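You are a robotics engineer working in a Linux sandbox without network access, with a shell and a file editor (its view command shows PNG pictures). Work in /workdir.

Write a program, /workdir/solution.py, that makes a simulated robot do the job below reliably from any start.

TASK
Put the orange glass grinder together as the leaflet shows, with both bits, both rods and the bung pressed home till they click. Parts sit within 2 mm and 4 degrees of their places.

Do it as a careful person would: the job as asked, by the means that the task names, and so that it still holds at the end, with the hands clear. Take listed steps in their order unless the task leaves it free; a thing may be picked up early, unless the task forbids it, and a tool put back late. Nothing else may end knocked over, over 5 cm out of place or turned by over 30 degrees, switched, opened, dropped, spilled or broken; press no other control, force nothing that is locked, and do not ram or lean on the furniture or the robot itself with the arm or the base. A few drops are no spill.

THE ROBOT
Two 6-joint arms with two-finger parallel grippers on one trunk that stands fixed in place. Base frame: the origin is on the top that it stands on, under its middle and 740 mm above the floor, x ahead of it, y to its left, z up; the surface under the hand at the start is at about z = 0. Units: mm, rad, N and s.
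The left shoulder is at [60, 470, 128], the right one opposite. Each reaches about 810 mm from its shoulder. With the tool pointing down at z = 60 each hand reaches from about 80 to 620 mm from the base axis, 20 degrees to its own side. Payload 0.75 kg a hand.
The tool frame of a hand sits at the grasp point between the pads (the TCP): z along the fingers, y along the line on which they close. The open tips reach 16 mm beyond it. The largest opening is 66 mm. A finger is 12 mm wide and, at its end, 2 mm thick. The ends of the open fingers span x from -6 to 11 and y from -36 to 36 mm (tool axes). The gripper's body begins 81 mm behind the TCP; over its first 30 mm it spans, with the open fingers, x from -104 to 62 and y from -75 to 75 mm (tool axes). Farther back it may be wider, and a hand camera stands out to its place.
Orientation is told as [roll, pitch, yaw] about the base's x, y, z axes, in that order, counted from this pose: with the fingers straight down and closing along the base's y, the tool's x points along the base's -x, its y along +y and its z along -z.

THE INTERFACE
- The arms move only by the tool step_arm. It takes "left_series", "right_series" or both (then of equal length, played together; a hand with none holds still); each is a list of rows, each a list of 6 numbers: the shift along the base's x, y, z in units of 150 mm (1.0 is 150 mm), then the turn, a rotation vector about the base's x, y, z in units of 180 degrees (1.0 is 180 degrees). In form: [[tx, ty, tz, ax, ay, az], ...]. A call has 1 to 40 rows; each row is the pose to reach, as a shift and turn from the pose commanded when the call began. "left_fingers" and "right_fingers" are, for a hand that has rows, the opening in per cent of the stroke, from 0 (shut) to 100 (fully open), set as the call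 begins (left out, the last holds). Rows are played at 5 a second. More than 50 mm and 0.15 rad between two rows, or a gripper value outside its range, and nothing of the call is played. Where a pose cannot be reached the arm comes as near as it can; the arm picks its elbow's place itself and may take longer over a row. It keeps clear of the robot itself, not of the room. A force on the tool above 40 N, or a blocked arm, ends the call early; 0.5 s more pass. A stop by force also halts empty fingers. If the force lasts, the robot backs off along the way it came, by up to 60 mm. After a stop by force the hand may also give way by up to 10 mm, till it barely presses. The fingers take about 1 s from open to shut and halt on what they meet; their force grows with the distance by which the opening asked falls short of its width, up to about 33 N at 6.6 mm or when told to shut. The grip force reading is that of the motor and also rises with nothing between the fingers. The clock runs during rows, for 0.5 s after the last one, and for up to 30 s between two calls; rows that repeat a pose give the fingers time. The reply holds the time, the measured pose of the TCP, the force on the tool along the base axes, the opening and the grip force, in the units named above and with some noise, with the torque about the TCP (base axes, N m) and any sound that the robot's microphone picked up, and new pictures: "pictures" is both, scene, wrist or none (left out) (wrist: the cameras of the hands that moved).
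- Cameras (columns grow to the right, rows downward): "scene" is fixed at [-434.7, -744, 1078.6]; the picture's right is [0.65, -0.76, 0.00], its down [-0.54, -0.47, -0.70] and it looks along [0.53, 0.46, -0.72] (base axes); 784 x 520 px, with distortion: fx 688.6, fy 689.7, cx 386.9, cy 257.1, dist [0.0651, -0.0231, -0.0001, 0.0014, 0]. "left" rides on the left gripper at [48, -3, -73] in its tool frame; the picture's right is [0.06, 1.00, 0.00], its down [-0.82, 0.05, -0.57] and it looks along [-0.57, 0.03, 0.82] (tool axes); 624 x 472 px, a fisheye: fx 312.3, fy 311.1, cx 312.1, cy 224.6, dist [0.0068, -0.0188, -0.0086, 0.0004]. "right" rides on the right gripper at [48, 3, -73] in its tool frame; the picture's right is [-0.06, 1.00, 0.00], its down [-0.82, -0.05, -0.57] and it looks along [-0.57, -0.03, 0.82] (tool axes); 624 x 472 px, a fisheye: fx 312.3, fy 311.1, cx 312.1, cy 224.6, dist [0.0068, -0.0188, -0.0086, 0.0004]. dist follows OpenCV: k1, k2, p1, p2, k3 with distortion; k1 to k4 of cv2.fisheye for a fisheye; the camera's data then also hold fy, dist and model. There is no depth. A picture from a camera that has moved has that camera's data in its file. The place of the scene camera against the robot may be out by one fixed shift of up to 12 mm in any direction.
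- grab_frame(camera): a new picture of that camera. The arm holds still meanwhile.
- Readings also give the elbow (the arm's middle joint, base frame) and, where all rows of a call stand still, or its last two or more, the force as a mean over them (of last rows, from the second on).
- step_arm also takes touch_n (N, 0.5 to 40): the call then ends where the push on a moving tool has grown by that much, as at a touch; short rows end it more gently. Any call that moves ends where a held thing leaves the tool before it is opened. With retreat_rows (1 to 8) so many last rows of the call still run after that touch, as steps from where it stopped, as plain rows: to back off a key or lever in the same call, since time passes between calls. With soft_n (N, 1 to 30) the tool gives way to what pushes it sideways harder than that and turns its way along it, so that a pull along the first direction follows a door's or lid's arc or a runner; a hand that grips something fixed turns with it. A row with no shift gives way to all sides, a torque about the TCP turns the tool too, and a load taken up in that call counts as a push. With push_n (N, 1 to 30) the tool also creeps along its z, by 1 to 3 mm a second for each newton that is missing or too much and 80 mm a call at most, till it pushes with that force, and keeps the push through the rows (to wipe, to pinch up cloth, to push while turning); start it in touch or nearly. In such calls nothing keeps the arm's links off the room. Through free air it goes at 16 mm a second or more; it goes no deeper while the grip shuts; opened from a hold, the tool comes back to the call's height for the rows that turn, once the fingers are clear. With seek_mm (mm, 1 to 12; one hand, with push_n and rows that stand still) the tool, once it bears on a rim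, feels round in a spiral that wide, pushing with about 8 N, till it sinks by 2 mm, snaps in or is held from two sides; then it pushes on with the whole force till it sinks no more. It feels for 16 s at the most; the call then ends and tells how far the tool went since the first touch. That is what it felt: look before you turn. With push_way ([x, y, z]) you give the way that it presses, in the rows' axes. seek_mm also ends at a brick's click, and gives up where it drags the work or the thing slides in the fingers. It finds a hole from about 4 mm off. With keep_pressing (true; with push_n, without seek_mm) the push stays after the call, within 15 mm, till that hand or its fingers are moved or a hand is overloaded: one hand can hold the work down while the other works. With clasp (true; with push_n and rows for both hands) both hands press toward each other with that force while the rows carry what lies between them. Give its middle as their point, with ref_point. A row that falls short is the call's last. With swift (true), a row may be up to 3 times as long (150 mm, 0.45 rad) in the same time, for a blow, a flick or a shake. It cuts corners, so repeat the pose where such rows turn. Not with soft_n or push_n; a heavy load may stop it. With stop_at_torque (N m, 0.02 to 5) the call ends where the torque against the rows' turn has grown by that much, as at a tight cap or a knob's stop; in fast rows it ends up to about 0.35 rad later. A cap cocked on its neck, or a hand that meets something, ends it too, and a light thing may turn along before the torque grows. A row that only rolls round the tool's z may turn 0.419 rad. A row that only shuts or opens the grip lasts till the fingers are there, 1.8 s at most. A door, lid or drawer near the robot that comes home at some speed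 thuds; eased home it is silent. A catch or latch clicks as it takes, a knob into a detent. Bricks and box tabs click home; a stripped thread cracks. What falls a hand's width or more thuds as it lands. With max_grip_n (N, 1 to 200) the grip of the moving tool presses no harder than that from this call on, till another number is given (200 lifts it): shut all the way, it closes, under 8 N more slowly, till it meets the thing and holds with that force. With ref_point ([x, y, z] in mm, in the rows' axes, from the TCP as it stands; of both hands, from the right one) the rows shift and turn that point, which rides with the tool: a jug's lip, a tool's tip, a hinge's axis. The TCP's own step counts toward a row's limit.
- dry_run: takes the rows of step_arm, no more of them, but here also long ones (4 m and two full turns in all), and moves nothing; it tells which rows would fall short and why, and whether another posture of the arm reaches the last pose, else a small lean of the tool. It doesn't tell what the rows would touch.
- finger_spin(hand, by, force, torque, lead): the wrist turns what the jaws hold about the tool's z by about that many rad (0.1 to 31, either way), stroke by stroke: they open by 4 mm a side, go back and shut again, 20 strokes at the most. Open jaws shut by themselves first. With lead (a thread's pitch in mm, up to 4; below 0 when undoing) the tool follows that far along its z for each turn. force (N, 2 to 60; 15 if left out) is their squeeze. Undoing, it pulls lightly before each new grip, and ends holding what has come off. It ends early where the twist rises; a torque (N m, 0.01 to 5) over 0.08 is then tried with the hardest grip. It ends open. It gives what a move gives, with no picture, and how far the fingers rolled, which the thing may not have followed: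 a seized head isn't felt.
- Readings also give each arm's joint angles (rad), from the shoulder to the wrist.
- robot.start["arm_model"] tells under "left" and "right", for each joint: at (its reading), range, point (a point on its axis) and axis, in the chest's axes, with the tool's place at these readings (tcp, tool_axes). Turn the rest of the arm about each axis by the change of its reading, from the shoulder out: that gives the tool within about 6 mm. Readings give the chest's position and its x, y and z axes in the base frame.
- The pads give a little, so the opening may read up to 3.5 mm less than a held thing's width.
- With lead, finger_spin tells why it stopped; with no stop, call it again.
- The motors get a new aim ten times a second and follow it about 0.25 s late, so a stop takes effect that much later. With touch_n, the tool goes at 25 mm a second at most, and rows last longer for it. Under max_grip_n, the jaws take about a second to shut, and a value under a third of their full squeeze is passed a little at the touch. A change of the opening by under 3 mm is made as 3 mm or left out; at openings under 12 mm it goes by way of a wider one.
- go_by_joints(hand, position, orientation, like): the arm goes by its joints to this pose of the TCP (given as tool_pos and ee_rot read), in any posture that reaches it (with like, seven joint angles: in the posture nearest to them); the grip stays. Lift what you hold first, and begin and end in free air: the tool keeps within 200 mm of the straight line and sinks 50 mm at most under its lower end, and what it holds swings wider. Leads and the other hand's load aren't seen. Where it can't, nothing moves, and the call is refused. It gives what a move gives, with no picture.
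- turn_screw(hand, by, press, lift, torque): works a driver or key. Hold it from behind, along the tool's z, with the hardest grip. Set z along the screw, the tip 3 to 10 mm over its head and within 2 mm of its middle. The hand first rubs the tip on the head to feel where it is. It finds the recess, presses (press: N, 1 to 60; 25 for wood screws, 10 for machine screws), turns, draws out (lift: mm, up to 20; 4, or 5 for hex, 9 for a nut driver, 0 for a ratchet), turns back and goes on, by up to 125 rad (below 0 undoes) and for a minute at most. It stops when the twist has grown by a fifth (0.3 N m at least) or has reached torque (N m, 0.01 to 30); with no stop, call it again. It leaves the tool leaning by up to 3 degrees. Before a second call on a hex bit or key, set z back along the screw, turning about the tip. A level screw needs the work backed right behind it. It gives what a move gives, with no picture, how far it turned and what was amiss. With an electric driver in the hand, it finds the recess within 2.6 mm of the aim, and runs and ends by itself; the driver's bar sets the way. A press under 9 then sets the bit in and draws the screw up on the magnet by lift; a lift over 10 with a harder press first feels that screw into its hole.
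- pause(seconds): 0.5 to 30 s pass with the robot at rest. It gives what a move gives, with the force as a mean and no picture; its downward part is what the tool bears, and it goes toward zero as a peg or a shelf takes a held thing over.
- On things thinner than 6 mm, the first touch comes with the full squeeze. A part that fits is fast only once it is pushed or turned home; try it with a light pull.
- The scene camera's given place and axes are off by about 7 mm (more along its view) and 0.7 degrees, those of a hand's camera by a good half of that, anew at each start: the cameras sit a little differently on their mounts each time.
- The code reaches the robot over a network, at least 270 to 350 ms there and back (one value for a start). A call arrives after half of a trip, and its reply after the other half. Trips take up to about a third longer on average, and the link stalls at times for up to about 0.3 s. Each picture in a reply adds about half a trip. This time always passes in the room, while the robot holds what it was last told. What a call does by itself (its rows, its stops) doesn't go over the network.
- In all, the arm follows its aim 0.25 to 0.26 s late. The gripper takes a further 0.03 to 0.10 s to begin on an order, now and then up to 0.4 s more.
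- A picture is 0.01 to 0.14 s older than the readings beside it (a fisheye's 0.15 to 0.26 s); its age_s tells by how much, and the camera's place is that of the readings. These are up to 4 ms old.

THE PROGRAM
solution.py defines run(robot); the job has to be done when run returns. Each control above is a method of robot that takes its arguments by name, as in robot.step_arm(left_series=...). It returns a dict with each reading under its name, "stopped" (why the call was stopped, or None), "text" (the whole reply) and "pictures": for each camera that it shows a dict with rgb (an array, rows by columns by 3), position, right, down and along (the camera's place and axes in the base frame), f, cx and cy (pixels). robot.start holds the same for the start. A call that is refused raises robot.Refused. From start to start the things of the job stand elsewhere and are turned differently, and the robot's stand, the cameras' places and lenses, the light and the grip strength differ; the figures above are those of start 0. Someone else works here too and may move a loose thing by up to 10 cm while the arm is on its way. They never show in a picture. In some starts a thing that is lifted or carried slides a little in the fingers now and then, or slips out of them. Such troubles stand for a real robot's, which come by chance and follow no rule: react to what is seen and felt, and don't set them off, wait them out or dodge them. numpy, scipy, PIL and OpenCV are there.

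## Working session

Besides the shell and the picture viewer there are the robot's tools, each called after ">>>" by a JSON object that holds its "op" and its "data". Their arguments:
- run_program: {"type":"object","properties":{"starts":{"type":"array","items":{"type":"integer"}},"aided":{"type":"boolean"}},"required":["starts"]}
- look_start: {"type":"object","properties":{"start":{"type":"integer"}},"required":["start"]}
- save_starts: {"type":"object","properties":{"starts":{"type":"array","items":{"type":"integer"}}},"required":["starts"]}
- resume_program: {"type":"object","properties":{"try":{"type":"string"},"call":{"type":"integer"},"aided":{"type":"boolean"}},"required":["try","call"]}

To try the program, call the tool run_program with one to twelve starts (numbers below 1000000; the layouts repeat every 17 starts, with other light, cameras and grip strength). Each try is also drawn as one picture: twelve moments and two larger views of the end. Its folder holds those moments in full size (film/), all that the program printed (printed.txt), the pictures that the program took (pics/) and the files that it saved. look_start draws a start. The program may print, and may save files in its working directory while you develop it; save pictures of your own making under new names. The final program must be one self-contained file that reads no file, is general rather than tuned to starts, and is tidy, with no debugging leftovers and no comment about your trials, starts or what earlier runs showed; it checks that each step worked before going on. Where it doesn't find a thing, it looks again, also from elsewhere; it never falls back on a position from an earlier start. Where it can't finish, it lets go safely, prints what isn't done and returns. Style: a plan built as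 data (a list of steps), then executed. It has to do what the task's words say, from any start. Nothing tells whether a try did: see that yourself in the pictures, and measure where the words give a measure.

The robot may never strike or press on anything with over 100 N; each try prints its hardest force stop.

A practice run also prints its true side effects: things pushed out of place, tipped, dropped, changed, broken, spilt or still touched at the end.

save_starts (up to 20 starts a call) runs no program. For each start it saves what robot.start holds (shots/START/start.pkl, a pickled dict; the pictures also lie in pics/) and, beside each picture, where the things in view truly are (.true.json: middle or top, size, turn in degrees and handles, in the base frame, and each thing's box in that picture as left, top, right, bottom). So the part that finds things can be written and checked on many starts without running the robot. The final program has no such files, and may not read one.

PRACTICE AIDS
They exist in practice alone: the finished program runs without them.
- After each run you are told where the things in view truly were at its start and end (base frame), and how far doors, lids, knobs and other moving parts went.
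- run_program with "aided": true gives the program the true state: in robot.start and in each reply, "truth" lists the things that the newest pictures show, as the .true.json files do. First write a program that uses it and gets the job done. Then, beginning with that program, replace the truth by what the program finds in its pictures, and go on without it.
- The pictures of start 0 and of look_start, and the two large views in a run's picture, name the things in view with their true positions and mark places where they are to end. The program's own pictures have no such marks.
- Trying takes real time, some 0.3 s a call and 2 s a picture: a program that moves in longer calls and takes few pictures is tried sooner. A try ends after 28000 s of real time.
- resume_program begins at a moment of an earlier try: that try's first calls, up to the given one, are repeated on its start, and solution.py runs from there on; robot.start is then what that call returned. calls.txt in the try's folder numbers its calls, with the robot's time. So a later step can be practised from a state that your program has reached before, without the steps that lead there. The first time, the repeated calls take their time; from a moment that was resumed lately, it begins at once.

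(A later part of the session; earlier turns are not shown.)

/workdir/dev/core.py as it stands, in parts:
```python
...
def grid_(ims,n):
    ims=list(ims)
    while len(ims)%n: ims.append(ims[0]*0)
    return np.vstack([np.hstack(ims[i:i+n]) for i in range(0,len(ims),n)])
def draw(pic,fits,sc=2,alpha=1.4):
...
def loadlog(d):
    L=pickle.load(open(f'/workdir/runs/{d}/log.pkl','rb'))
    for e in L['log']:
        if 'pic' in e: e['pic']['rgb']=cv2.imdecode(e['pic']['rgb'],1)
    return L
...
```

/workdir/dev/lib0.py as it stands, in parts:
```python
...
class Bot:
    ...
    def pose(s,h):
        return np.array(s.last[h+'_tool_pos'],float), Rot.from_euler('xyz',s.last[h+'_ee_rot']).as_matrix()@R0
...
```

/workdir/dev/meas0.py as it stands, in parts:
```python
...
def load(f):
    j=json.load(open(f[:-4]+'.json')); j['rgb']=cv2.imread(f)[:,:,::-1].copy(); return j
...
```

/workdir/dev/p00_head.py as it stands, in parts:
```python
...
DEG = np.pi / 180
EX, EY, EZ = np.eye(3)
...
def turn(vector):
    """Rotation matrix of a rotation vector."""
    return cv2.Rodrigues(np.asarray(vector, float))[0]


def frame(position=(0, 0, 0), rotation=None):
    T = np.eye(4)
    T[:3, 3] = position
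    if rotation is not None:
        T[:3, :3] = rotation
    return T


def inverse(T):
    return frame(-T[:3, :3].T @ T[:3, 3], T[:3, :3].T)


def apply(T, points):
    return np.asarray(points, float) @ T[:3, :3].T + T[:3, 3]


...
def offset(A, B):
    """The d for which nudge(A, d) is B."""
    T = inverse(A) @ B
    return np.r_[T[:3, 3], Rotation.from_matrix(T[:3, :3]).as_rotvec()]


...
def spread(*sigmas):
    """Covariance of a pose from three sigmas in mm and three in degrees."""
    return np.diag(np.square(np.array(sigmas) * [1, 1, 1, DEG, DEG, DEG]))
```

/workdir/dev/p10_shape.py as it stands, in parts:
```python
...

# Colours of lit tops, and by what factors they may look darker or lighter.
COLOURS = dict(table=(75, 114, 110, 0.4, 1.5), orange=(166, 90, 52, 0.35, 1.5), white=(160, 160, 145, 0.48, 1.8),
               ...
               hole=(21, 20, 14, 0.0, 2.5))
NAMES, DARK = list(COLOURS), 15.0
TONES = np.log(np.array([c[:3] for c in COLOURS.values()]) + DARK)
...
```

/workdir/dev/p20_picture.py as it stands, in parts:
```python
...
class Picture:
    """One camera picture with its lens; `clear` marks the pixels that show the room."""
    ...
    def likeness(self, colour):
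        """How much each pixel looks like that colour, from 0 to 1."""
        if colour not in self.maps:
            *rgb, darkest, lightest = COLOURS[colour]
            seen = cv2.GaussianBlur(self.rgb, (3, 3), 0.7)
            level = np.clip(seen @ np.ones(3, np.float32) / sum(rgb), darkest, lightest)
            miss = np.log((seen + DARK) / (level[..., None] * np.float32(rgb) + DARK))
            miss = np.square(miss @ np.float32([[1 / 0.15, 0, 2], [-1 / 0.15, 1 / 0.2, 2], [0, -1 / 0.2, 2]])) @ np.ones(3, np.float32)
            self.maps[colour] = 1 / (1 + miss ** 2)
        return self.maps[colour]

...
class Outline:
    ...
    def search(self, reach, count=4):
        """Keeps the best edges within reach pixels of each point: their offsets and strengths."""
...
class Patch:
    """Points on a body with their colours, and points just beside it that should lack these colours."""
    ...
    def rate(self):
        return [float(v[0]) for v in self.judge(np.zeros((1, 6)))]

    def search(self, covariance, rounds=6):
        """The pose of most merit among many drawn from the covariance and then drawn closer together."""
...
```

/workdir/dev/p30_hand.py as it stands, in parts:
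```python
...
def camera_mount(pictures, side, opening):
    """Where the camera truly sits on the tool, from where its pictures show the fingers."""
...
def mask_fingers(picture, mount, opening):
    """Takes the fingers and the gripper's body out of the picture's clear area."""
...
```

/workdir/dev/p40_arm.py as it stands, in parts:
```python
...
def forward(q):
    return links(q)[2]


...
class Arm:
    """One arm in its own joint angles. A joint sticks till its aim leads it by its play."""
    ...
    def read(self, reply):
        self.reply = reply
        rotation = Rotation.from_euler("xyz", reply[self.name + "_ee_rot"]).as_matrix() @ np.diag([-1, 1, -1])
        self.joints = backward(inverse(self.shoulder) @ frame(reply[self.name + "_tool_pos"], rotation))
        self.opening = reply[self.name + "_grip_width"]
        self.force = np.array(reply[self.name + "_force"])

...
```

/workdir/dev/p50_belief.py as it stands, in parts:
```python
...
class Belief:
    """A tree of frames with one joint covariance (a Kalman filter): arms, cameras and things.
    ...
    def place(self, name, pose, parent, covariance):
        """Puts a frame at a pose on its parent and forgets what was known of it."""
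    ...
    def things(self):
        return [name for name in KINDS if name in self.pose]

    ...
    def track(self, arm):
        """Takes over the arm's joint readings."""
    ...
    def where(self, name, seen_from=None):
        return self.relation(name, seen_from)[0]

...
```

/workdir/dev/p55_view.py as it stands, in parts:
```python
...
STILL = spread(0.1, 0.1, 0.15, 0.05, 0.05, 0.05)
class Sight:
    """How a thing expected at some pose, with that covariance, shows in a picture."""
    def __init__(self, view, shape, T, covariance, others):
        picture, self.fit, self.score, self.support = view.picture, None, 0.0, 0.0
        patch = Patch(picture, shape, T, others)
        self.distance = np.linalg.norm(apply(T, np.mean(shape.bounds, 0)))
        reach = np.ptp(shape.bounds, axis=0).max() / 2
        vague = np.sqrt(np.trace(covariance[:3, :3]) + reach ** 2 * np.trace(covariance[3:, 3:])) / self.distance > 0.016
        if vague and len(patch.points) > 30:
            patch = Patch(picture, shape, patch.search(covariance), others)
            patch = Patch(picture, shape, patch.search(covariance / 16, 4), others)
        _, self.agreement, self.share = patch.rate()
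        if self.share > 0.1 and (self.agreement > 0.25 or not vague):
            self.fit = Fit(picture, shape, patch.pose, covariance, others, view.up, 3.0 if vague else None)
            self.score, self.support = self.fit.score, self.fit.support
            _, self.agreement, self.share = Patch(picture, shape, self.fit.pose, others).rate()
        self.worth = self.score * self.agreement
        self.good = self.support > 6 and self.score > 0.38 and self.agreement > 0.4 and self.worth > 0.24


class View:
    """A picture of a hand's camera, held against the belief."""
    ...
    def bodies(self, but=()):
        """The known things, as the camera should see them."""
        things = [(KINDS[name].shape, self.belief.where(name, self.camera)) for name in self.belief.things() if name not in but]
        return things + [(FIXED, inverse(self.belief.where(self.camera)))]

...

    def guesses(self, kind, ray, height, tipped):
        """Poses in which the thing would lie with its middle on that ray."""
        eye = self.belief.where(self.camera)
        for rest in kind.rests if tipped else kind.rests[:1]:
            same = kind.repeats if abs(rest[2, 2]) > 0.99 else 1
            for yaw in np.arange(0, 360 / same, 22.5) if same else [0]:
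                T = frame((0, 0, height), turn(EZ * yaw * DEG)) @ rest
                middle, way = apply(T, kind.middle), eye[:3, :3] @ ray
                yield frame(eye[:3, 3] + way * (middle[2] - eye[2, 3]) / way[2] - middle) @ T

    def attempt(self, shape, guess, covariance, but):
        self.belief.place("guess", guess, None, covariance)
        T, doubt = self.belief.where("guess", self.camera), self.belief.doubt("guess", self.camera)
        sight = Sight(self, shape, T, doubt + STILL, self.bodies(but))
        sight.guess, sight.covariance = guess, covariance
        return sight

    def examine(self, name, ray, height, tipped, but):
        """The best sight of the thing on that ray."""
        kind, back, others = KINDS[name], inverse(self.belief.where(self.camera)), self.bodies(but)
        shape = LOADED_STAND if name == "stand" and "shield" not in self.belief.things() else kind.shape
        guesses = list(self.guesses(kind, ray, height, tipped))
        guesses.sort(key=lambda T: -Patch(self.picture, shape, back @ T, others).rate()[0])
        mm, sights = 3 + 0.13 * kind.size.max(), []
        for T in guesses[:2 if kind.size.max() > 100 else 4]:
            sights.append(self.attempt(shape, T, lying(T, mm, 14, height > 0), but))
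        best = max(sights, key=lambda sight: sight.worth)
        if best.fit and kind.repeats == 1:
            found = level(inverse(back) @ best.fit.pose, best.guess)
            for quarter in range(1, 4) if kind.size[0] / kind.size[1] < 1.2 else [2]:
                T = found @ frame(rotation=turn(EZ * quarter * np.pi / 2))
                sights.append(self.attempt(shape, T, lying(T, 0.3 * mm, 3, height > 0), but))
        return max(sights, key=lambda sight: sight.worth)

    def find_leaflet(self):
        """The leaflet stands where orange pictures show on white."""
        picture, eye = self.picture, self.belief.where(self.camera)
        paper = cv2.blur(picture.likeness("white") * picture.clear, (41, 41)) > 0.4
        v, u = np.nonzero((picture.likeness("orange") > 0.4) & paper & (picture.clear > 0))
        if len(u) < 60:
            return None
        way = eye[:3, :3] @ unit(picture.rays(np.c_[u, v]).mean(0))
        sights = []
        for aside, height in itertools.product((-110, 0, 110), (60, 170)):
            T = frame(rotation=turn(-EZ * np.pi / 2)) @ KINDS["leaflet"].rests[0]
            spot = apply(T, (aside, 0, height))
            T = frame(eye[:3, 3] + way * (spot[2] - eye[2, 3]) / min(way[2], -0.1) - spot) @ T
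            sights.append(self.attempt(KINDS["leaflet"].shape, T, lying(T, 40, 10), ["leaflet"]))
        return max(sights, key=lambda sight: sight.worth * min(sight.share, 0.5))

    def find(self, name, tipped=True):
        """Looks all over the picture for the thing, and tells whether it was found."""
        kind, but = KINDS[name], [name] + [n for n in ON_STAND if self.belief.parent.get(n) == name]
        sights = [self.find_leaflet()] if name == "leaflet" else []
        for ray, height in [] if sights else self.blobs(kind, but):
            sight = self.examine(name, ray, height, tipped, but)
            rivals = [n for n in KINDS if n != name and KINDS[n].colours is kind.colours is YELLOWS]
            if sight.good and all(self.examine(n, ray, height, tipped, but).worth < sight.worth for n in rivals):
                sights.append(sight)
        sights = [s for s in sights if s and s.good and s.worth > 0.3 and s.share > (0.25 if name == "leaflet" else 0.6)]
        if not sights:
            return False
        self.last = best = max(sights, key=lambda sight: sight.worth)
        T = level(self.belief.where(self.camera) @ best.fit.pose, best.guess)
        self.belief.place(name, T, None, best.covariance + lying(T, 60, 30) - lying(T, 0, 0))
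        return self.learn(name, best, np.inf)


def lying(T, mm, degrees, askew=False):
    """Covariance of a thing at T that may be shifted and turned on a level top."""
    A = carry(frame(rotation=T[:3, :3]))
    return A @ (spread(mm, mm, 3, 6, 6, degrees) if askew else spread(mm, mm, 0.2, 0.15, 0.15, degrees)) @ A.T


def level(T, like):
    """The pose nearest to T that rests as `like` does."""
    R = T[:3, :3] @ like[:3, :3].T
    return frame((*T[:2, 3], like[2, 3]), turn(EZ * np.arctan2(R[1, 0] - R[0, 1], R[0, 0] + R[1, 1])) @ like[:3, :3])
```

```bash
cd /workdir/dev && export OMP_NUM_THREADS=1 && python - <<'E'
import re
s=open('p10_shape.py').read()
a=s.index('# Colours of lit'); b=s.index('NAMES, DARK')
s=s[:a]+'''# Colours of lit tops, by what factors they may look darker or lighter, and how much their tint varies.
COLOURS = dict(table=(75, 114, 110, 0.4, 1.5, 1), orange=(166, 90, 52, 0.35, 1.5, 1), white=(160, 160, 145, 0.48, 1.8, 1),
               black=(52, 53, 50, 0.0, 1.55, 1), grey=(100, 100, 90, 0.5, 2.5, 1), grit=(85, 90, 78, 0.4, 2.5, 1.1),
               red=(124, 36, 29, 0.3, 1.7, 1.6), yellow=(161, 145, 47, 0.35, 1.6, 1.1), brass=(130, 103, 38, 0.45, 2, 1.6),
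               olive=(52, 60, 22, 0.5, 2.6, 1.6), steel=(85, 90, 82, 0.4, 2.2, 1.2), wood=(136, 116, 82, 0.45, 1.6, 1),
               hole=(21, 20, 12, 0.0, 2.5, 2.5))
'''+s[b:]
open('p10_shape.py','w').write(s)
s=open('p20_picture.py').read()
s=s.replace("*rgb, darkest, lightest = COLOURS[colour]","*rgb, darkest, lightest, play = COLOURS[colour]")
s=s.replace("""            miss = np.square(miss @ np.float32([[1 / 0.15, 0, 2], [-1 / 0.15, 1 / 0.2, 2], [0, -1 / 0.2, 2]])) @ np.ones(3, np.float32)
""","""            redder, yellower = 1 / 0.15 / play, 1 / 0.2 / play
            miss = np.square(miss @ np.float32([[redder, 0, 2], [-redder, yellower, 2], [0, -yellower, 2]])) @ np.ones(3, np.float32)
""")
open('p20_picture.py','w').write(s)
s=open('p55_view.py').read()
a=s.index('    def guesses'); b=s.index('    def find_leaflet')
s=s[:a]+'''    def attempt(self, shape, guess, covariance, but):
        self.belief.place("guess", guess, None, covariance)
        T, doubt = self.belief.where("guess", self.camera), self.belief.doubt("guess", self.camera)
        sight = Sight(self, shape, T, doubt + STILL, self.bodies(but))
        sight.guess, sight.covariance = guess, covariance
        return sight

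    def guesses(self, kind, shape, rest, ray, height, others):
        """Poses in which the thing would rest so with its middle near that ray, the likeliest first."""
        eye, rated = self.belief.where(self.camera), []
        same = kind.repeats if abs(rest[2, 2]) > 0.99 else 1
        for yaw in np.arange(0, 360 / same, 22.5 if kind.size.max() > 100 else 30) if same else [0]:
            T = frame((0, 0, height), turn(EZ * yaw * DEG)) @ rest
            middle, way = apply(T, kind.middle), eye[:3, :3] @ ray
            T = frame(eye[:3, 3] + way * (middle[2] - eye[2, 3]) / way[2] - middle) @ T
            patch = Patch(self.picture, shape, inverse(eye) @ T, others)
            if kind.size.max() < 100 and len(patch.points) > 30:
                patch = Patch(self.picture, shape, patch.search(lying(T, 5, 10), 3), others)
            rated.append((patch.rate()[0], eye @ patch.pose))
        return [T for _, T in sorted(rated, key=lambda pair: -pair[0])]

    def examine(self, name, ray, height, tipped, but):
        """The best sight of the thing on that ray; things mostly stand upright."""
        kind, others, sights = KINDS[name], self.bodies(but), []
        shape = LOADED_STAND if name == "stand" and "shield" not in self.belief.things() else kind.shape
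        mm = 0.15 * kind.size.max()
        for rest in kind.rests if tipped else kind.rests[:1]:
            for T in self.guesses(kind, shape, rest, ray, height, others)[:2]:
                sights.append(self.attempt(shape, T, lying(T, mm, 14, height > 0), but))
                sights[-1].worth *= 1 if rest is kind.rests[0] else 0.9
        best = max(sights, key=lambda sight: sight.worth)
        if best.fit and kind.repeats == 1:
            found = level(self.belief.where(self.camera) @ best.fit.pose, best.guess)
            for quarter in range(1, 4) if kind.size[0] / kind.size[1] < 1.2 else [2]:
                T = found @ frame(rotation=turn(EZ * quarter * np.pi / 2))
                sights.append(self.attempt(shape, T, lying(T, 0.3 * mm, 3, height > 0), but))
        return max(sights, key=lambda sight: sight.worth)

'''+s[b:]
open('p55_view.py','w').write(s)
E
(python replay2.py 0 1 2 3 > ../tmp/o1.txt &  python replay2.py 4 5 6 15 > ../tmp/o2.txt; wait); cat ../tmp/o1.txt ../tmp/o2.txt
```

```text
start 0
   7 large 8 d 381 h 0 spo 0.00 0.00 s0 t0 | lar 0.67 0.35 s23 t0 | sma 0.00 0.24 s0 t0 |
   7 sponge 10 d 411 h 0 spo 0.55 0.65 s20 t0 | lar 0.24 0.24 s7 t180 | sma 0.24 0.34 s5 t90 |
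   7 rod2 80 d 560 h 15 spo 0.00 0.05 s0 t0 | lar 0.25 0.23 s6 t90 | sma 0.38 0.23 s5 t90 |
   7 small 5 d 397 h 0 spo 0.00 0.14 s0 t0 | lar 0.27 0.25 s8 t90 | sma 0.59 0.38 s11 t0 |
   7 bung 4 d 453 h 0 bun 0.81 0.67 s16 t0 |
   6 small 2 d 427 h 0 spo 0.00 0.12 s0 t0 | lar 0.31 0.33 s8 t90 | sma 0.57 0.35 s10 t90 |
   6 pan 504 d 236 h 283 spo 0.00 0.02 s0 t0 | lar 0.42 0.27 s7 t0 | sma 0.00 0.21 s0 t0 |
   6 bung 2 d 503 h 0 bun 0.84 0.71 s15 t0 |
   17 sponge 13 d 146 h 0 spo 0.75 0.89 s76 t0 | lar 0.15 0.24 s14 t0 | sma 0.17 0.36 s9 t90 |
   18 sponge 14 d 149 h 0 spo 0.71 0.89 s74 t0 | lar 0.14 0.25 s13 t0 | sma 0.15 0.34 s7 t90 |
   19 bung 4 d 124 h 0 bun 0.76 0.86 s56 t0 |
   20 bung 4 d 129 h 0 bun 0.80 0.85 s63 t0 |
   21 large 6 d 147 h 0 spo 0.00 0.00 s0 t0 | lar 0.74 0.62 s64 t0 | sma 0.20 0.25 s11 t90 |
   21 large 29 d 115 h 0 spo 0.00 0.00 s0 t0 | lar 0.74 0.57 s63 t0 | sma 0.17 0.20 s9 t90 |
   22 large 7 d 118 h 0 spo 0.00 0.19 s0 t0 | lar 0.64 0.59 s65 t0 | sma 0.00 0.23 s0 t0 |
   23 small 6 d 106 h 0 spo 0.00 0.13 s0 t0 | lar 0.17 0.28 s16 t90 | sma 0.60 0.64 s41 t0 |
   24 small 5 d 113 h 0 spo 0.00 0.00 s0 t0 | lar 0.16 0.27 s15 t90 | sma 0.56 0.58 s35 t0 |
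start 1
   7 large 5 d 388 h 0 spo 0.00 0.21 s0 t0 | lar 0.70 0.41 s24 t0 | sma 0.00 0.23 s0 t0 |
   7 sponge 7 d 447 h 0 spo 0.45 0.54 s16 t90 | lar 0.20 0.28 s5 t180 | sma 0.20 0.26 s4 t0 |
   7 small 3 d 450 h 0 spo 0.00 0.13 s0 t0 | lar 0.34 0.35 s9 t90 | sma 0.60 0.36 s10 t0 |
   7 bung 2 d 552 h 0 bun 0.83 0.65 s12 t0 |
   6 large 3 d 439 h 0 spo 0.00 0.00 s0 t0 | lar 0.69 0.39 s21 t0 | sma 0.00 0.19 s0 t0 |
   6 small 8 d 507 h 0 spo 0.00 0.07 s0 t0 | lar 0.36 0.33 s9 t90 | sma 0.62 0.33 s10 t0 |
   6 sponge 6 d 452 h 0 spo 0.66 0.74 s19 t0 | lar 0.17 0.24 s5 t0 | sma 0.18 0.31 s3 t90 |
   18 sponge 9 d 143 h 0 spo 0.57 0.89 s58 t0 | lar 0.12 0.28 s11 t0 | sma 0.17 0.38 s9 t90 |
   19 bung 9 d 114 h 75 bun 0.00 0.11 s0 t0 |
   20 bung 3 d 156 h 0 bun 0.85 0.81 s55 t0 |
   21 large 5 d 124 h 0 spo 0.00 0.22 s0 t0 | lar 0.70 0.73 s70 t0 | sma 0.14 0.19 s8 t90 |
   22 large 3 d 115 h 0 spo 0.11 0.23 s10 t0 | lar 0.60 0.78 s62 t0 | sma 0.15 0.25 s9 t90 |
   23 small 9 d 115 h 0 spo 0.00 0.10 s0 t0 | lar 0.20 0.29 s17 t90 | sma 0.71 0.68 s48 t0 |
   24 small 0 d 114 h 0 spo 0.00 0.15 s0 t0 | lar 0.00 0.23 s0 t0 | sma 0.50 0.61 s30 t0 |
start 2
   7 large 6 d 496 h 0 spo 0.27 0.16 s9 t0 | lar 0.74 0.36 s20 t0 | sma 0.37 0.19 s5 t90 |
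   7 sponge 11 d 448 h 0 spo 0.74 0.75 s11 t0 | lar 0.00 0.00 s0 t0 | sma 0.33 0.44 s4 t90 |
   7 small 2 d 406 h 0 spo 0.00 0.08 s0 t0 | lar 0.27 0.25 s7 t90 | sma 0.55 0.36 s10 t0 |
   6 large 5 d 540 h 0 spo 0.22 0.06 s7 t90 | lar 0.79 0.43 s20 t0 | sma 0.46 0.18 s7 t90 |
   6 sponge 8 d 473 h 0 spo 0.65 0.72 s22 t0 | lar 0.21 0.20 s5 t180 | sma 0.25 0.32 s4 t90 |
   6 pan 417 d 251 h 288 spo 0.00 0.04 s0 t0 | lar 0.25 0.23 s10 t90 | sma 0.22 0.23 s6 t90 |
   6 bung 3 d 558 h 0 bun 0.81 0.52 s12 t0 |
   12 bung 3 d 154 h 0 bun 0.76 0.87 s48 t0 |
   19 sponge 8 d 163 h 0 spo 0.61 0.89 s49 t0 | lar 0.15 0.32 s12 t0 | sma 0.18 0.39 s9 t90 |
   20 large 6 d 120 h 0 spo 0.00 0.16 s0 t0 | lar 0.75 0.67 s80 t0 | sma 0.19 0.24 s12 t0 |
   21 large 2 d 113 h 0 spo 0.00 0.23 s0 t0 | lar 0.62 0.64 s66 t0 | sma 0.24 0.15 s15 t0 |
   22 small 13 d 108 h 0 spo 0.00 0.00 s0 t0 | lar 0.18 0.36 s15 t90 | sma 0.73 0.67 s47 t0 |
   23 small 3 d 114 h 0 spo 0.00 0.13 s0 t0 | lar 0.10 0.20 s10 t0 | sma 0.62 0.50 s38 t0 |
start 3
   7 large 2 d 379 h 0 spo 0.00 0.00 s0 t0 | lar 0.54 0.60 s19 t0 | sma 0.25 0.18 s5 t0 |
   7 small 8 d 420 h 0 spo 0.00 0.10 s0 t0 | lar 0.31 0.30 s8 t90 | sma 0.60 0.37 s11 t0 |
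   7 large 331 d 538 h 0 spo 0.00 0.00 s0 t0 | lar 0.00 0.00 s0 t0 | sma 0.00 0.00 s0 t0 |
   7 sponge 2 d 414 h 0 spo 0.76 0.72 s23 t0 | lar 0.30 0.28 s8 t180 | sma 0.37 0.31 s7 t90 |
   7 bung 4 d 732 h 0 bun 0.72 0.57 s8 t90 |
   6 sponge 2 d 378 h 0 spo 0.64 0.68 s19 t0 | lar 0.22 0.30 s8 t0 | sma 0.31 0.21 s6 t90 |
   6 small 5 d 400 h 0 spo 0.00 0.12 s0 t0 | lar 0.29 0.32 s8 t90 | sma 0.59 0.36 s11 t0 |
   12 bung 9 d 150 h 0 bun 0.44 0.87 s27 t90 |
   13 bung 2 d 155 h 0 bun 0.83 0.83 s39 t90 |
   19 sponge 10 d 142 h 0 spo 0.79 0.85 s92 t0 | lar 0.00 0.24 s0 t0 | sma 0.15 0.27 s8 t0 |
   20 sponge 5 d 139 h 0 spo 0.76 0.87 s72 t0 | lar 0.16 0.32 s14 t0 | sma 0.19 0.30 s10 t0 |
   21 large 3 d 136 h 0 spo 0.18 0.19 s18 t90 | lar 0.74 0.72 s78 t0 | sma 0.17 0.23 s10 t90 |
   21 large 23 d 103 h 0 spo 0.00 0.12 s0 t0 | lar 0.75 0.67 s78 t0 | sma 0.15 0.26 s10 t90 |
   22 large 2 d 207 h 0 spo 0.16 0.21 s10 t0 | lar 0.69 0.62 s43 t0 | sma 0.10 0.25 s4 t90 |
   23 small 13 d 112 h 0 spo 0.00 0.06 s0 t0 | lar 0.19 0.28 s16 t90 | sma 0.65 0.59 s42 t0 |
   24 small 5 d 109 h 0 spo 0.00 0.13 s0 t0 | lar 0.16 0.25 s18 t0 | sma 0.57 0.59 s36 t0 |
start 4
   7 large 3 d 458 h 0 spo 0.00 0.22 s0 t0 | lar 0.72 0.45 s21 t0 | sma 0.36 0.15 s6 t90 |
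   7 small 5 d 393 h 0 spo 0.00 0.15 s0 t0 | lar 0.28 0.25 s8 t90 | sma 0.63 0.45 s12 t0 |
   7 sponge 5 d 435 h 0 spo 0.62 0.74 s22 t0 | lar 0.28 0.26 s9 t0 | sma 0.28 0.37 s5 t90 |
   6 large 4 d 548 h 0 spo 0.00 0.00 s0 t0 | lar 0.76 0.50 s18 t0 | sma 0.37 0.18 s6 t0 |
   6 sponge 6 d 467 h 0 spo 0.56 0.65 s21 t0 | lar 0.22 0.22 s6 t180 | sma 0.26 0.29 s4 t90 |
   6 small 5 d 415 h 0 spo 0.00 0.06 s0 t0 | lar 0.30 0.30 s8 t90 | sma 0.63 0.44 s12 t0 |
   6 bung 5 d 576 h 0 bun 0.80 0.59 s11 t0 |
   12 bung 3 d 128 h 0 bun 0.72 0.90 s52 t0 |
   13 bung 3 d 133 h 0 bun 0.73 0.87 s56 t0 |
   20 sponge 6 d 142 h 0 spo 0.59 0.88 s56 t0 | lar 0.14 0.38 s12 t0 | sma 0.18 0.38 s10 t90 |
   21 large 10 d 126 h 0 spo 0.00 0.17 s0 t0 | lar 0.77 0.71 s74 t0 | sma 0.29 0.30 s13 t90 |
   21 large 26 d 94 h 0 spo 0.00 0.00 s0 t0 | lar 0.77 0.76 s74 t0 | sma 0.10 0.12 s6 t90 |
   22 large 4 d 120 h 0 spo 0.12 0.29 s11 t0 | lar 0.57 0.70 s60 t0 | sma 0.00 0.21 s0 t0 |
   23 small 7 d 120 h 0 spo 0.00 0.14 s0 t0 | lar 0.18 0.30 s19 t0 | sma 0.67 0.62 s42 t0 |
   24 small 2 d 115 h 0 spo 0.00 0.13 s0 t0 | lar 0.13 0.20 s13 t0 | sma 0.51 0.65 s30 t0 |
start 5
   7 large 8 d 370 h 0 spo 0.41 0.37 s8 t0 | lar 0.61 0.70 s20 t0 | sma 0.29 0.20 s6 t0 |
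   7 sponge 24 d 433 h 0 spo 0.71 0.77 s20 t0 | lar 0.22 0.27 s7 t0 | sma 0.22 0.28 s4 t90 |
   7 small 17 d 401 h 0 spo 0.00 0.08 s0 t0 | lar 0.27 0.27 s7 t90 | sma 0.59 0.37 s11 t0 |
   6 small 4 d 457 h 0 spo 0.00 0.05 s0 t0 | lar 0.30 0.32 s7 t90 | sma 0.62 0.39 s11 t0 |
   6 sponge 10 d 491 h 0 spo 0.67 0.71 s24 t0 | lar 0.18 0.31 s5 t0 | sma 0.14 0.34 s2 t90 |
   6 pan 423 d 244 h 283 spo 0.00 0.03 s0 t0 | lar 0.21 0.24 s10 t0 | sma 0.21 0.25 s6 t90 |
   6 bung 5 d 562 h 0 bun 0.73 0.70 s13 t180 |
   12 bung 2 d 129 h 0 bun 0.78 0.80 s59 t0 |
   13 bung 1 d 135 h 0 bun 0.81 0.84 s57 t0 |
   19 sponge 11 d 150 h 0 spo 0.66 0.88 s70 t0 | lar 0.14 0.28 s12 t90 | sma 0.15 0.36 s6 t90 |
   20 sponge 10 d 141 h 0 spo 0.71 0.86 s58 t0 | lar 0.17 0.32 s15 t0 | sma 0.18 0.37 s9 t0 |
   21 large 8 d 163 h 0 spo 0.20 0.25 s18 t90 | lar 0.75 0.70 s62 t0 | sma 0.30 0.12 s13 t90 |
   21 large 27 d 153 h 0 spo 0.22 0.25 s19 t90 | lar 0.75 0.67 s62 t0 | sma 0.23 0.19 s12 t90 |
   22 large 8 d 173 h 0 spo 0.00 0.11 s0 t0 | lar 0.53 0.44 s39 t0 | sma 0.22 0.23 s10 t90 |
   23 small 6 d 112 h 0 spo 0.34 0.66 s20 t0 | lar 0.23 0.34 s18 t90 | sma 0.72 0.69 s46 t0 |
   24 small 5 d 123 h 0 spo 0.10 0.29 s6 t90 | lar 0.00 0.22 s0 t0 | sma 0.52 0.61 s31 t0 |
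start 6
   7 large 0 d 385 h 0 spo 0.00 0.22 s0 t0 | lar 0.63 0.36 s22 t0 | sma 0.32 0.10 s6 t0 |
   7 small 8 d 455 h 0 spo 0.00 0.13 s0 t0 | lar 0.31 0.35 s7 t90 | sma 0.56 0.30 s10 t0 |
   7 sponge 8 d 511 h 0 spo 0.64 0.75 s20 t0 | lar 0.41 0.26 s6 t90 | sma 0.32 0.19 s3 t90 |
   7 bung 4 d 559 h 0 bun 0.74 0.62 s14 t0 |
   6 large 0 d 381 h 0 spo 0.00 0.24 s0 t0 | lar 0.60 0.38 s21 t0 | sma 0.34 0.11 s7 t0 |
   6 sponge 23 d 555 h 0 spo 0.69 0.61 s10 t0 | lar 0.32 0.04 s2 t180 | sma 0.00 0.00 s0 t0 |
   6 small 10 d 509 h 0 spo 0.00 0.08 s0 t0 | lar 0.33 0.31 s7 t90 | sma 0.61 0.34 s10 t0 |
   18 sponge 3 d 142 h 0 spo 0.65 0.86 s52 t0 | lar 0.21 0.33 s13 t180 | sma 0.10 0.19 s5 t0 |
   19 bung 6 d 223 h 0 bun 0.77 0.73 s26 t0 |
   20 bung 1 d 177 h 0 bun 0.83 0.84 s46 t0 |
   21 large 5 d 134 h 0 spo 0.14 0.21 s16 t90 | lar 0.74 0.65 s72 t0 | sma 0.14 0.29 s8 t90 |
   22 large 2 d 119 h 0 spo 0.13 0.24 s12 t0 | lar 0.67 0.64 s71 t0 | sma 0.14 0.21 s9 t90 |
   23 small 15 d 108 h 0 spo 0.00 0.16 s0 t0 | lar 0.20 0.31 s16 t90 | sma 0.71 0.62 s46 t0 |
   24 small 3 d 113 h 0 spo 0.00 0.12 s0 t0 | lar 0.12 0.22 s11 t90 | sma 0.48 0.62 s29 t0 |
start 15
   7 sponge 1 d 376 h 0 spo 0.59 0.62 s22 t0 | lar 0.26 0.37 s9 t0 | sma 0.31 0.26 s6 t0 |
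   7 large 1 d 492 h 0 spo 0.21 0.11 s7 t90 | lar 0.76 0.42 s21 t0 | sma 0.42 0.20 s7 t90 |
   7 small 7 d 397 h 0 spo 0.00 0.12 s0 t0 | lar 0.26 0.25 s7 t90 | sma 0.57 0.40 s11 t0 |
   7 small 370 d 526 h 0 spo 0.00 0.01 s0 t0 | lar 0.25 0.30 s4 t90 | sma 0.10 0.23 s1 t90 |
   7 bung 5 d 653 h 0 bun 0.64 0.74 s9 t90 |
   6 large 2 d 542 h 0 spo 0.27 0.17 s8 t90 | lar 0.75 0.50 s19 t0 | sma 0.43 0.22 s6 t90 |
   6 sponge 2 d 408 h 0 spo 0.68 0.82 s23 t0 | lar 0.28 0.31 s10 t0 | sma 0.21 0.33 s4 t90 |
   6 small 8 d 450 h 0 spo 0.35 0.39 s13 t90 | lar 0.32 0.35 s8 t90 | sma 0.60 0.38 s11 t0 |
   12 bung 5 d 171 h 0 bun 0.74 0.91 s35 t46 |
   13 bung 5 d 146 h 0 bun 0.48 0.90 s21 t46 |
   21 sponge 5 d 142 h 0 spo 0.81 0.88 s60 t0 | lar 0.16 0.28 s13 t0 | sma 0.16 0.25 s9 t90 |
   22 large 5 d 120 h 0 spo 0.00 0.14 s0 t0 | lar 0.75 0.64 s78 t0 | sma 0.17 0.25 s10 t90 |
   23 large 1 d 117 h 0 spo 0.00 0.16 s0 t0 | lar 0.65 0.54 s69 t0 | sma 0.12 0.22 s8 t90 |
   24 small 9 d 122 h 0 spo 0.00 0.08 s0 t0 | lar 0.20 0.30 s18 t90 | sma 0.62 0.64 s38 t0 |
   25 small 8 d 111 h 0 spo 0.00 0.13 s0 t0 | lar 0.14 0.33 s11 t90 | sma 0.59 0.61 s38 t0 |
```

```bash
cd /workdir/dev && export OMP_NUM_THREADS=1 && python - <<'E'
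s=open('p55_view.py').read()
s=s.replace("""        self.worth = self.score * self.agreement
        self.good = self.support > 6 and self.score > 0.38 and self.agreement > 0.4 and self.worth > 0.24
""","""        pixels = np.median(np.ptp(shape.bounds, axis=0)) * picture.focal[0] / self.distance
        self.agreement = min(1.0, self.agreement * (1 + 6 / pixels))  # blur dulls the colours of what looks small
        self.worth = self.score * self.agreement
        self.good = self.support > 6 and self.score > 0.38 and self.agreement > 0.4 and self.worth > 0.24
""")
s=s.replace("s.good and s.worth > 0.3 and","s.good and s.worth > 0.28 and s.score > 0.44 and")
open('p55_view.py','w').write(s)
E
cat > t3.py <<'E'
from core import *
E=[];D=[];F=[]
for st in (0,1,2,3,4,5,6,7,8,9,10,15):
    L=pickle.load(open(f'/workdir/runs/007_start{st}/log.pkl','rb')); e=[]
    for h,q0,aim0,path,aims,q,aim,force,stp in L['moves']:
        E.append(q-path[-1]); D.append(np.sign(aims[-1]-path[-1])); e.append((q-path[-1])*D[-1]); F.append(np.r_[forward(q)[:3,3]-forward(path[-1])[:3,3],force])
    print(st,np.median(e,0)*1e3,np.std(e,0)*1e3)
F=np.array(F); print(F.std(0),np.percentile(np.abs(F),90,axis=0))
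L=pickle.load(open(f'/workdir/runs/007_start0/log.pkl','rb'))
for h,q0,aim0,path,aims,q,aim,force,stp in L['moves'][:24]: print(h[0],(path[-1]-q0),(aims[-1]-q)*1e3,force)
E
python t3.py; (python replay1.py 0 1 2 3 4 5 > ../tmp/o1.txt &  python replay1.py 6 7 8 9 10 15 > ../tmp/o2.txt; wait); grep -h '|' ../tmp/o1.txt ../tmp/o2.txt
```

```text
0 [ 1.04  6.04  0.12  2.06 -2.6   3.73] [10.85 10.28 13.16 11.85 14.11 13.6 ]
1 [ 0.93 10.47  2.1   2.97 -2.48  3.76] [10.97 10.98 12.79 16.39 15.37 20.19]
2 [ 2.41  7.71  4.38  5.36 -1.7   5.07] [ 9.24 11.48 14.2  12.84 17.77 15.62]
3 [ 3.75  5.6   0.49  4.25 -4.01  1.71] [ 8.33 10.69 14.74 10.4  15.71 11.15]
4 [ 3.52  8.35  5.5   6.72  1.44 -1.15] [ 9.62 11.52 13.44 18.63 12.85 19.83]
5 [-0.18  8.48  3.74  4.84  0.3   1.89] [10.54  9.42 12.8  11.15 19.12 14.39]
6 [ 1.9  11.32  2.55  5.56 -2.7   1.36] [14.67 13.38 20.93 22.53 22.29 25.48]
7 [ 0.05  5.44  1.06  2.15 -1.96  1.81] [ 7.35  9.84 15.1  10.86 16.73 11.22]
8 [4.95 9.54 6.01 2.79 2.93 4.83] [ 9.45 12.02 18.16 16.76 18.11 17.82]
9 [ 3.27 11.53  4.69  6.51 -0.18  0.65] [ 9.29 14.3  14.26 11.78 16.26 13.99]
10 [ 1.82 13.07  4.64  2.97 -1.03  2.66] [139.36  15.41  34.88 148.03  21.   658.19]
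15 [ 4.16 11.54  2.42  5.36  0.34  3.54] [ 8.66 11.74 13.58 17.57 13.23 19.55]
[5.63 9.64 4.62 5.39 4.56 4.73] [3.   3.72 7.5  8.1  8.08 7.48]
l [ 0.95 -0.97  1.02 -0.   -0.06  0.95] [-22.27 -22.41  35.26  18.21 -21.2  -13.5 ] [6.8 0.3 6.2]
r [-0.51 -0.44  0.22 -0.    0.21 -0.5 ] [ 10.13 -14.65  12.95  -9.72  -0.37   7.51] [6.6 1.3 4.1]
l [ 0.24 -0.1   0.1   0.02  0.01 -0.02] [ -4.63 -11.48  11.84   7.68  -5.81  -9.06] [7.3 0.5 6.5]
l [-1.93  0.01  0.    0.   -0.01 -0.01] [-4.34 -6.41  5.28  3.74 -8.75 -8.19] [ 1.5  5.2 -5.7]
l [ 0.96 -0.02 -0.   -0.   -0.01 -0.01] [ 10.46 -26.23   4.3    3.81   0.4    8.67] [ 0.9 -1.6 -4.8]
l [-0.25  0.68 -0.72 -0.    0.05  0.01] [ -3.21   2.27 -19.33   6.05   9.06   3.22] [ -6.9   9.8 -10.1]
l [ 0.79 -0.02 -0.01  0.    0.01 -0.  ] [ -4.83 -18.72   8.51   4.11  -9.65  -4.56] [ 0.  -1.2 -5.5]
l [ 0.17 -0.59  0.68  0.   -0.08 -0.01] [  8.73 -11.33  30.61   0.85 -14.29   0.2 ] [ 6.9 -0.6  6.7]
r [-0.25 -0.09  0.07 -0.01  0.02  0.01] [-12.93 -13.03  10.08  -5.09   4.96  -7.31] [ 6.1 -0.7  5.2]
r [ 1.91  0.    0.   -0.    0.   -0.01] [ 15.58   2.49   7.09  -6.29 -10.12  -0.26] [ 1.4 -2.2 -3. ]
r [-0.95 -0.02 -0.   -0.   -0.01  0.  ] [ 5.12  0.04 12.32 -3.44 -5.09 11.01] [3.3 4.5 6.4]
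r [ 0.27  0.7  -0.71  0.    0.05  0.01] [ 2.76  0.97 -8.49  1.21  4.53  5.25] [-5.7 -8.7 -7.9]
r [-0.79 -0.02  0.    0.01  0.    0.  ] [  3.29 -19.63   5.82  -3.1   -0.88  10.81] [8.1 1.6 3.2]
r [-0.17 -0.59  0.66 -0.01 -0.07  0.01] [ -5.16 -11.48  25.16  -3.92 -15.68   5.58] [7.5 1.5 6.5]
l [-1.21 -0.09  0.99  0.04 -1.38 -0.08] [  9.45   2.11   0.26  -7.45 -10.87  16.9 ] [ 3.5 -7.1  0.1]
l [ 0.03  0.41 -0.51 -0.05  0.58 -0.1 ] [ 0.51  4.19 -9.8  -4.52  8.56  1.35] [-3.6  8.1 -2. ]
l [ 0.23  0.34 -0.39  0.55 -0.18 -1.05] [  8.27  11.53 -18.36 -14.1   -5.97  -0.28] [-6.4  7.5  0.9]
l [ 0.14  0.08 -0.33 -0.42  0.33  0.43] [  0.31   4.02  16.05   1.17 -23.43   5.88] [-8.2  7.6 -1.7]
l [ 0.35 -0.58  0.72 -0.25 -0.48  1.05] [ -5.09 -16.39  14.69  29.56 -11.45 -17.95] [ 9.5 -5.5  2. ]
l [-0.08  0.31 -0.47  0.15  0.52 -0.37] [ 1.92  7.44 -1.63 -4.93 -5.68 -4.51] [-9.4  5.5 -5.1]
l [ 0.09 -0.32  0.58 -0.58 -0.65  1.07] [-21.63  19.27   9.28  35.82 -28.62 -37.56] [0.  0.1 3.4]
l [ 0.44 -0.17 -0.55  0.6   1.18 -0.98] [ 29.08 -24.75  19.52 -10.52  -8.1   17.35] [ 1.5 -0.4 -5.9]
r [ 0.43  0.02  0.91 -0.52 -0.85  1.88] [-13.48   5.99   9.63   6.33 -23.99 -11.36] [ 0.9 -0.6  4.8]
r [-0.85 -0.08 -0.    0.86 -0.11 -3.26] [ -5.02 -29.21  28.48   5.27 -40.82 -18.4 ] [ 7.4 -2.1  1.2]
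   | 27s | base 5/1 | stand 4/1 | leaflet 10/0 | pan 4/1 | grid 5/0 | sponge 11/70 | large bit 5/0 | small bit 5/0 | bung 5/0
   | 28s | base 2/0 | stand 6/1 | leaflet 7/1 | pan 6/1 | grid 1/1 | sponge 1/179 | large bit 2/0 | small bit 1/0 | bung 3/0
   | 26s | base 3/0 | stand 1/0 | leaflet 10/0 | pan 2/0 | grid 4/0 | sponge 4/178 | large bit 3/0 | small bit 5/0 | bung 3/0
   | 24s | base 1/0 | stand 1/0 | leaflet 6/0 | pan 1/0 | grid 1/0 | sponge 1/174 | large bit 1/0 | small bit 2/0 | bung 2/0
   | 21s | base 2/0 | stand 5/0 | leaflet 6/0 | pan 4/1 | grid 3/0 | sponge 1/179 | large bit 1/0 | small bit 4/0 | bung 3/0
   | 27s | base 3/0 | stand 2/0 | leaflet 11/1 | pan 0/1 | grid 4/1 | sponge 4/0 | large bit 5/0 | small bit 6/0 | bung 2/0
   | 24s | base 2/0 | stand 2/0 | leaflet 140/0 | pan 2/0 | grid 3/1 | sponge 3/2 | large bit 2/0 | small bit 3/0 | bung 2/0
   | 24s | base 4/0 | stand 6/2 | leaflet 389/1 | pan 5/1 | grid 4/1 | sponge 7/180 | large bit 5/0 | small bit MISSING | bung 6/0
   | 21s | base 5/1 | stand 3/0 | leaflet 11/1 | pan 3/0 | grid 5/0 | sponge 7/180 | large bit 5/0 | small bit 5/0 | bung 5/0
   | 28s | base 5/0 | stand 4/0 | leaflet 8/0 | pan 3/0 | grid 4/0 | sponge 52/173 | large bit 6/0 | small bit 7/90 | bung 19/180
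   | 22s | base 2/0 | stand 2/0 | leaflet 10/0 | pan 3/0 | grid 3/1 | sponge 22/177 | large bit 4/0 | small bit 9/90 | bung 3/0
   | 26s | base 2/0 | stand 2/0 | leaflet MISSING | pan 2/0 | grid 2/0 | sponge 1/129 | large bit 2/0 | small bit 1/0 | bung 12/46
```

```bash
cd /workdir/dev && export OMP_NUM_THREADS=1 && cat > t3.py <<'E'
from core import *
L=pickle.load(open(f'/workdir/runs/007_start10/log.pkl','rb'))
for i,(h,q0,aim0,path,aims,q,aim,force,stp) in enumerate(L['moves']):
    if np.abs(q-path[-1]).max()>.08: print(i,h[0],q0,path[-1],q,force,stp)
exec(open('x_rig.py').read())
ims=[]
for st in (6,7,15):
    L=loadlog(f'007_start{st}'); S=pickle.load(open(f'../shots/{st}/start.pkl','rb'))
    class R: start=S
    arms={h:Arm(R,h) for h in('left','right')}; b=Belief(arms.values()); gain={}
    for h,a in arms.items():
        b.place(h+' camera',camera_mount([Picture(S['pictures'][h])],a.side,66.1),h,spread(.3,.3,.3,.2,.2,.2))
        c=np.concatenate([e['pic']['rgb'].reshape(-1,3)[::7] for e in L['log'] if e['h']==h and e['tag']=='survey']).astype(float); gain[h]=np.array(COLOURS['table'][:3])/np.median(c[(c[:,1]>1.2*c[:,0]+3)&(c[:,2]>1.15*c[:,0])],0)
    for i in (2,3,7,8,9):
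        e=L['log'][i]; h=e['h']; arms[h].joints=e['q']; b.track(arms[h]); p=Picture(e['pic'],gain[h]); mask_fingers(p,b.pose[h+' camera'],e['opening'])
        v=View(b,h,p); s=v.find_leaflet()
        if s and s.fit: print(st,i,np.array([s.score,s.agreement,s.share,s.support]),offset(L['th']['leaflet'],b.where(v.camera)@s.fit.pose))
        ims.append(cv2.resize(draw(p,[s.fit] if s and s.fit else [],1),None,fx=.6,fy=.6,interpolation=cv2.INTER_AREA))
cv2.imwrite('../tmp/a.png',grid_(ims,5))
E
python t3.py; grep -n -i -B1 -A3 "short\|reach" ../runs/007_start10/calls.txt | head -20
```

```text
18 l [-0.33  0.4  -0.05 -0.14  1.26  1.77] [-0.86 -0.2   0.8   0.68  0.5  -1.05] [-0.06 -0.14  0.62 -0.17  0.6   2.72] [ 9.5 -0.7  0.7] None
6 2 [0.28 0.52 0.81 8.46] [170.6  110.44 -52.05  -0.08   0.06   0.06]
6 3 [ 0.37  0.67  0.83 18.42] [153.41 118.27 -61.95  -0.1    0.07   0.09]
6 7 [ 0.53  0.77  0.72 17.22] [-22.73  42.78  -2.3   -0.04  -0.    -0.03]
6 8 [ 0.55  0.89  0.37 17.31] [ 3.39 15.12  6.56  0.    0.03  0.01]
6 9 [ 0.17  0.54  0.7  16.26] [ 13.93 116.48  50.65  -0.    -0.02   0.01]
7 2 [ 0.26  0.57  0.99 14.67] [  -5.98   48.02 -104.5    -0.1     0.04    0.26]
7 3 [ 0.61  0.81  0.67 18.28] [ 35.5   25.21 -31.6   -0.09   0.05   0.03]
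7 7 [ 0.36  0.8   0.55 16.56] [-17.66 -18.82  16.07  -0.02   0.04   0.09]
7 8 [ 0.58  0.72  0.47 25.99] [-27.33  -4.15   4.82  -0.04   0.03   0.06]
7 9 [0.14 0.67 0.4  4.57] [-84.38 -30.94 -12.75   0.02   0.11  -0.23]
15 2 [ 0.22  0.65  0.65 12.78] [-79.8    6.75  27.39   0.02  -0.07  -0.07]
15 3 [ 0.54  0.76  0.69 19.47] [31.79 45.2  -2.34 -0.03  0.    0.07]
15 7 [ 0.27  0.79  0.73 16.53] [40.99 15.12 16.79 -0.    0.02  0.  ]
15 8 [ 0.55  0.86  0.59 27.21] [11.49 14.04 14.71 -0.01  0.01 -0.04]
15 9 [0.11 0.55 0.37 4.62] [ 50.23 -32.97  -3.18   0.03   0.14  -0.24]
```

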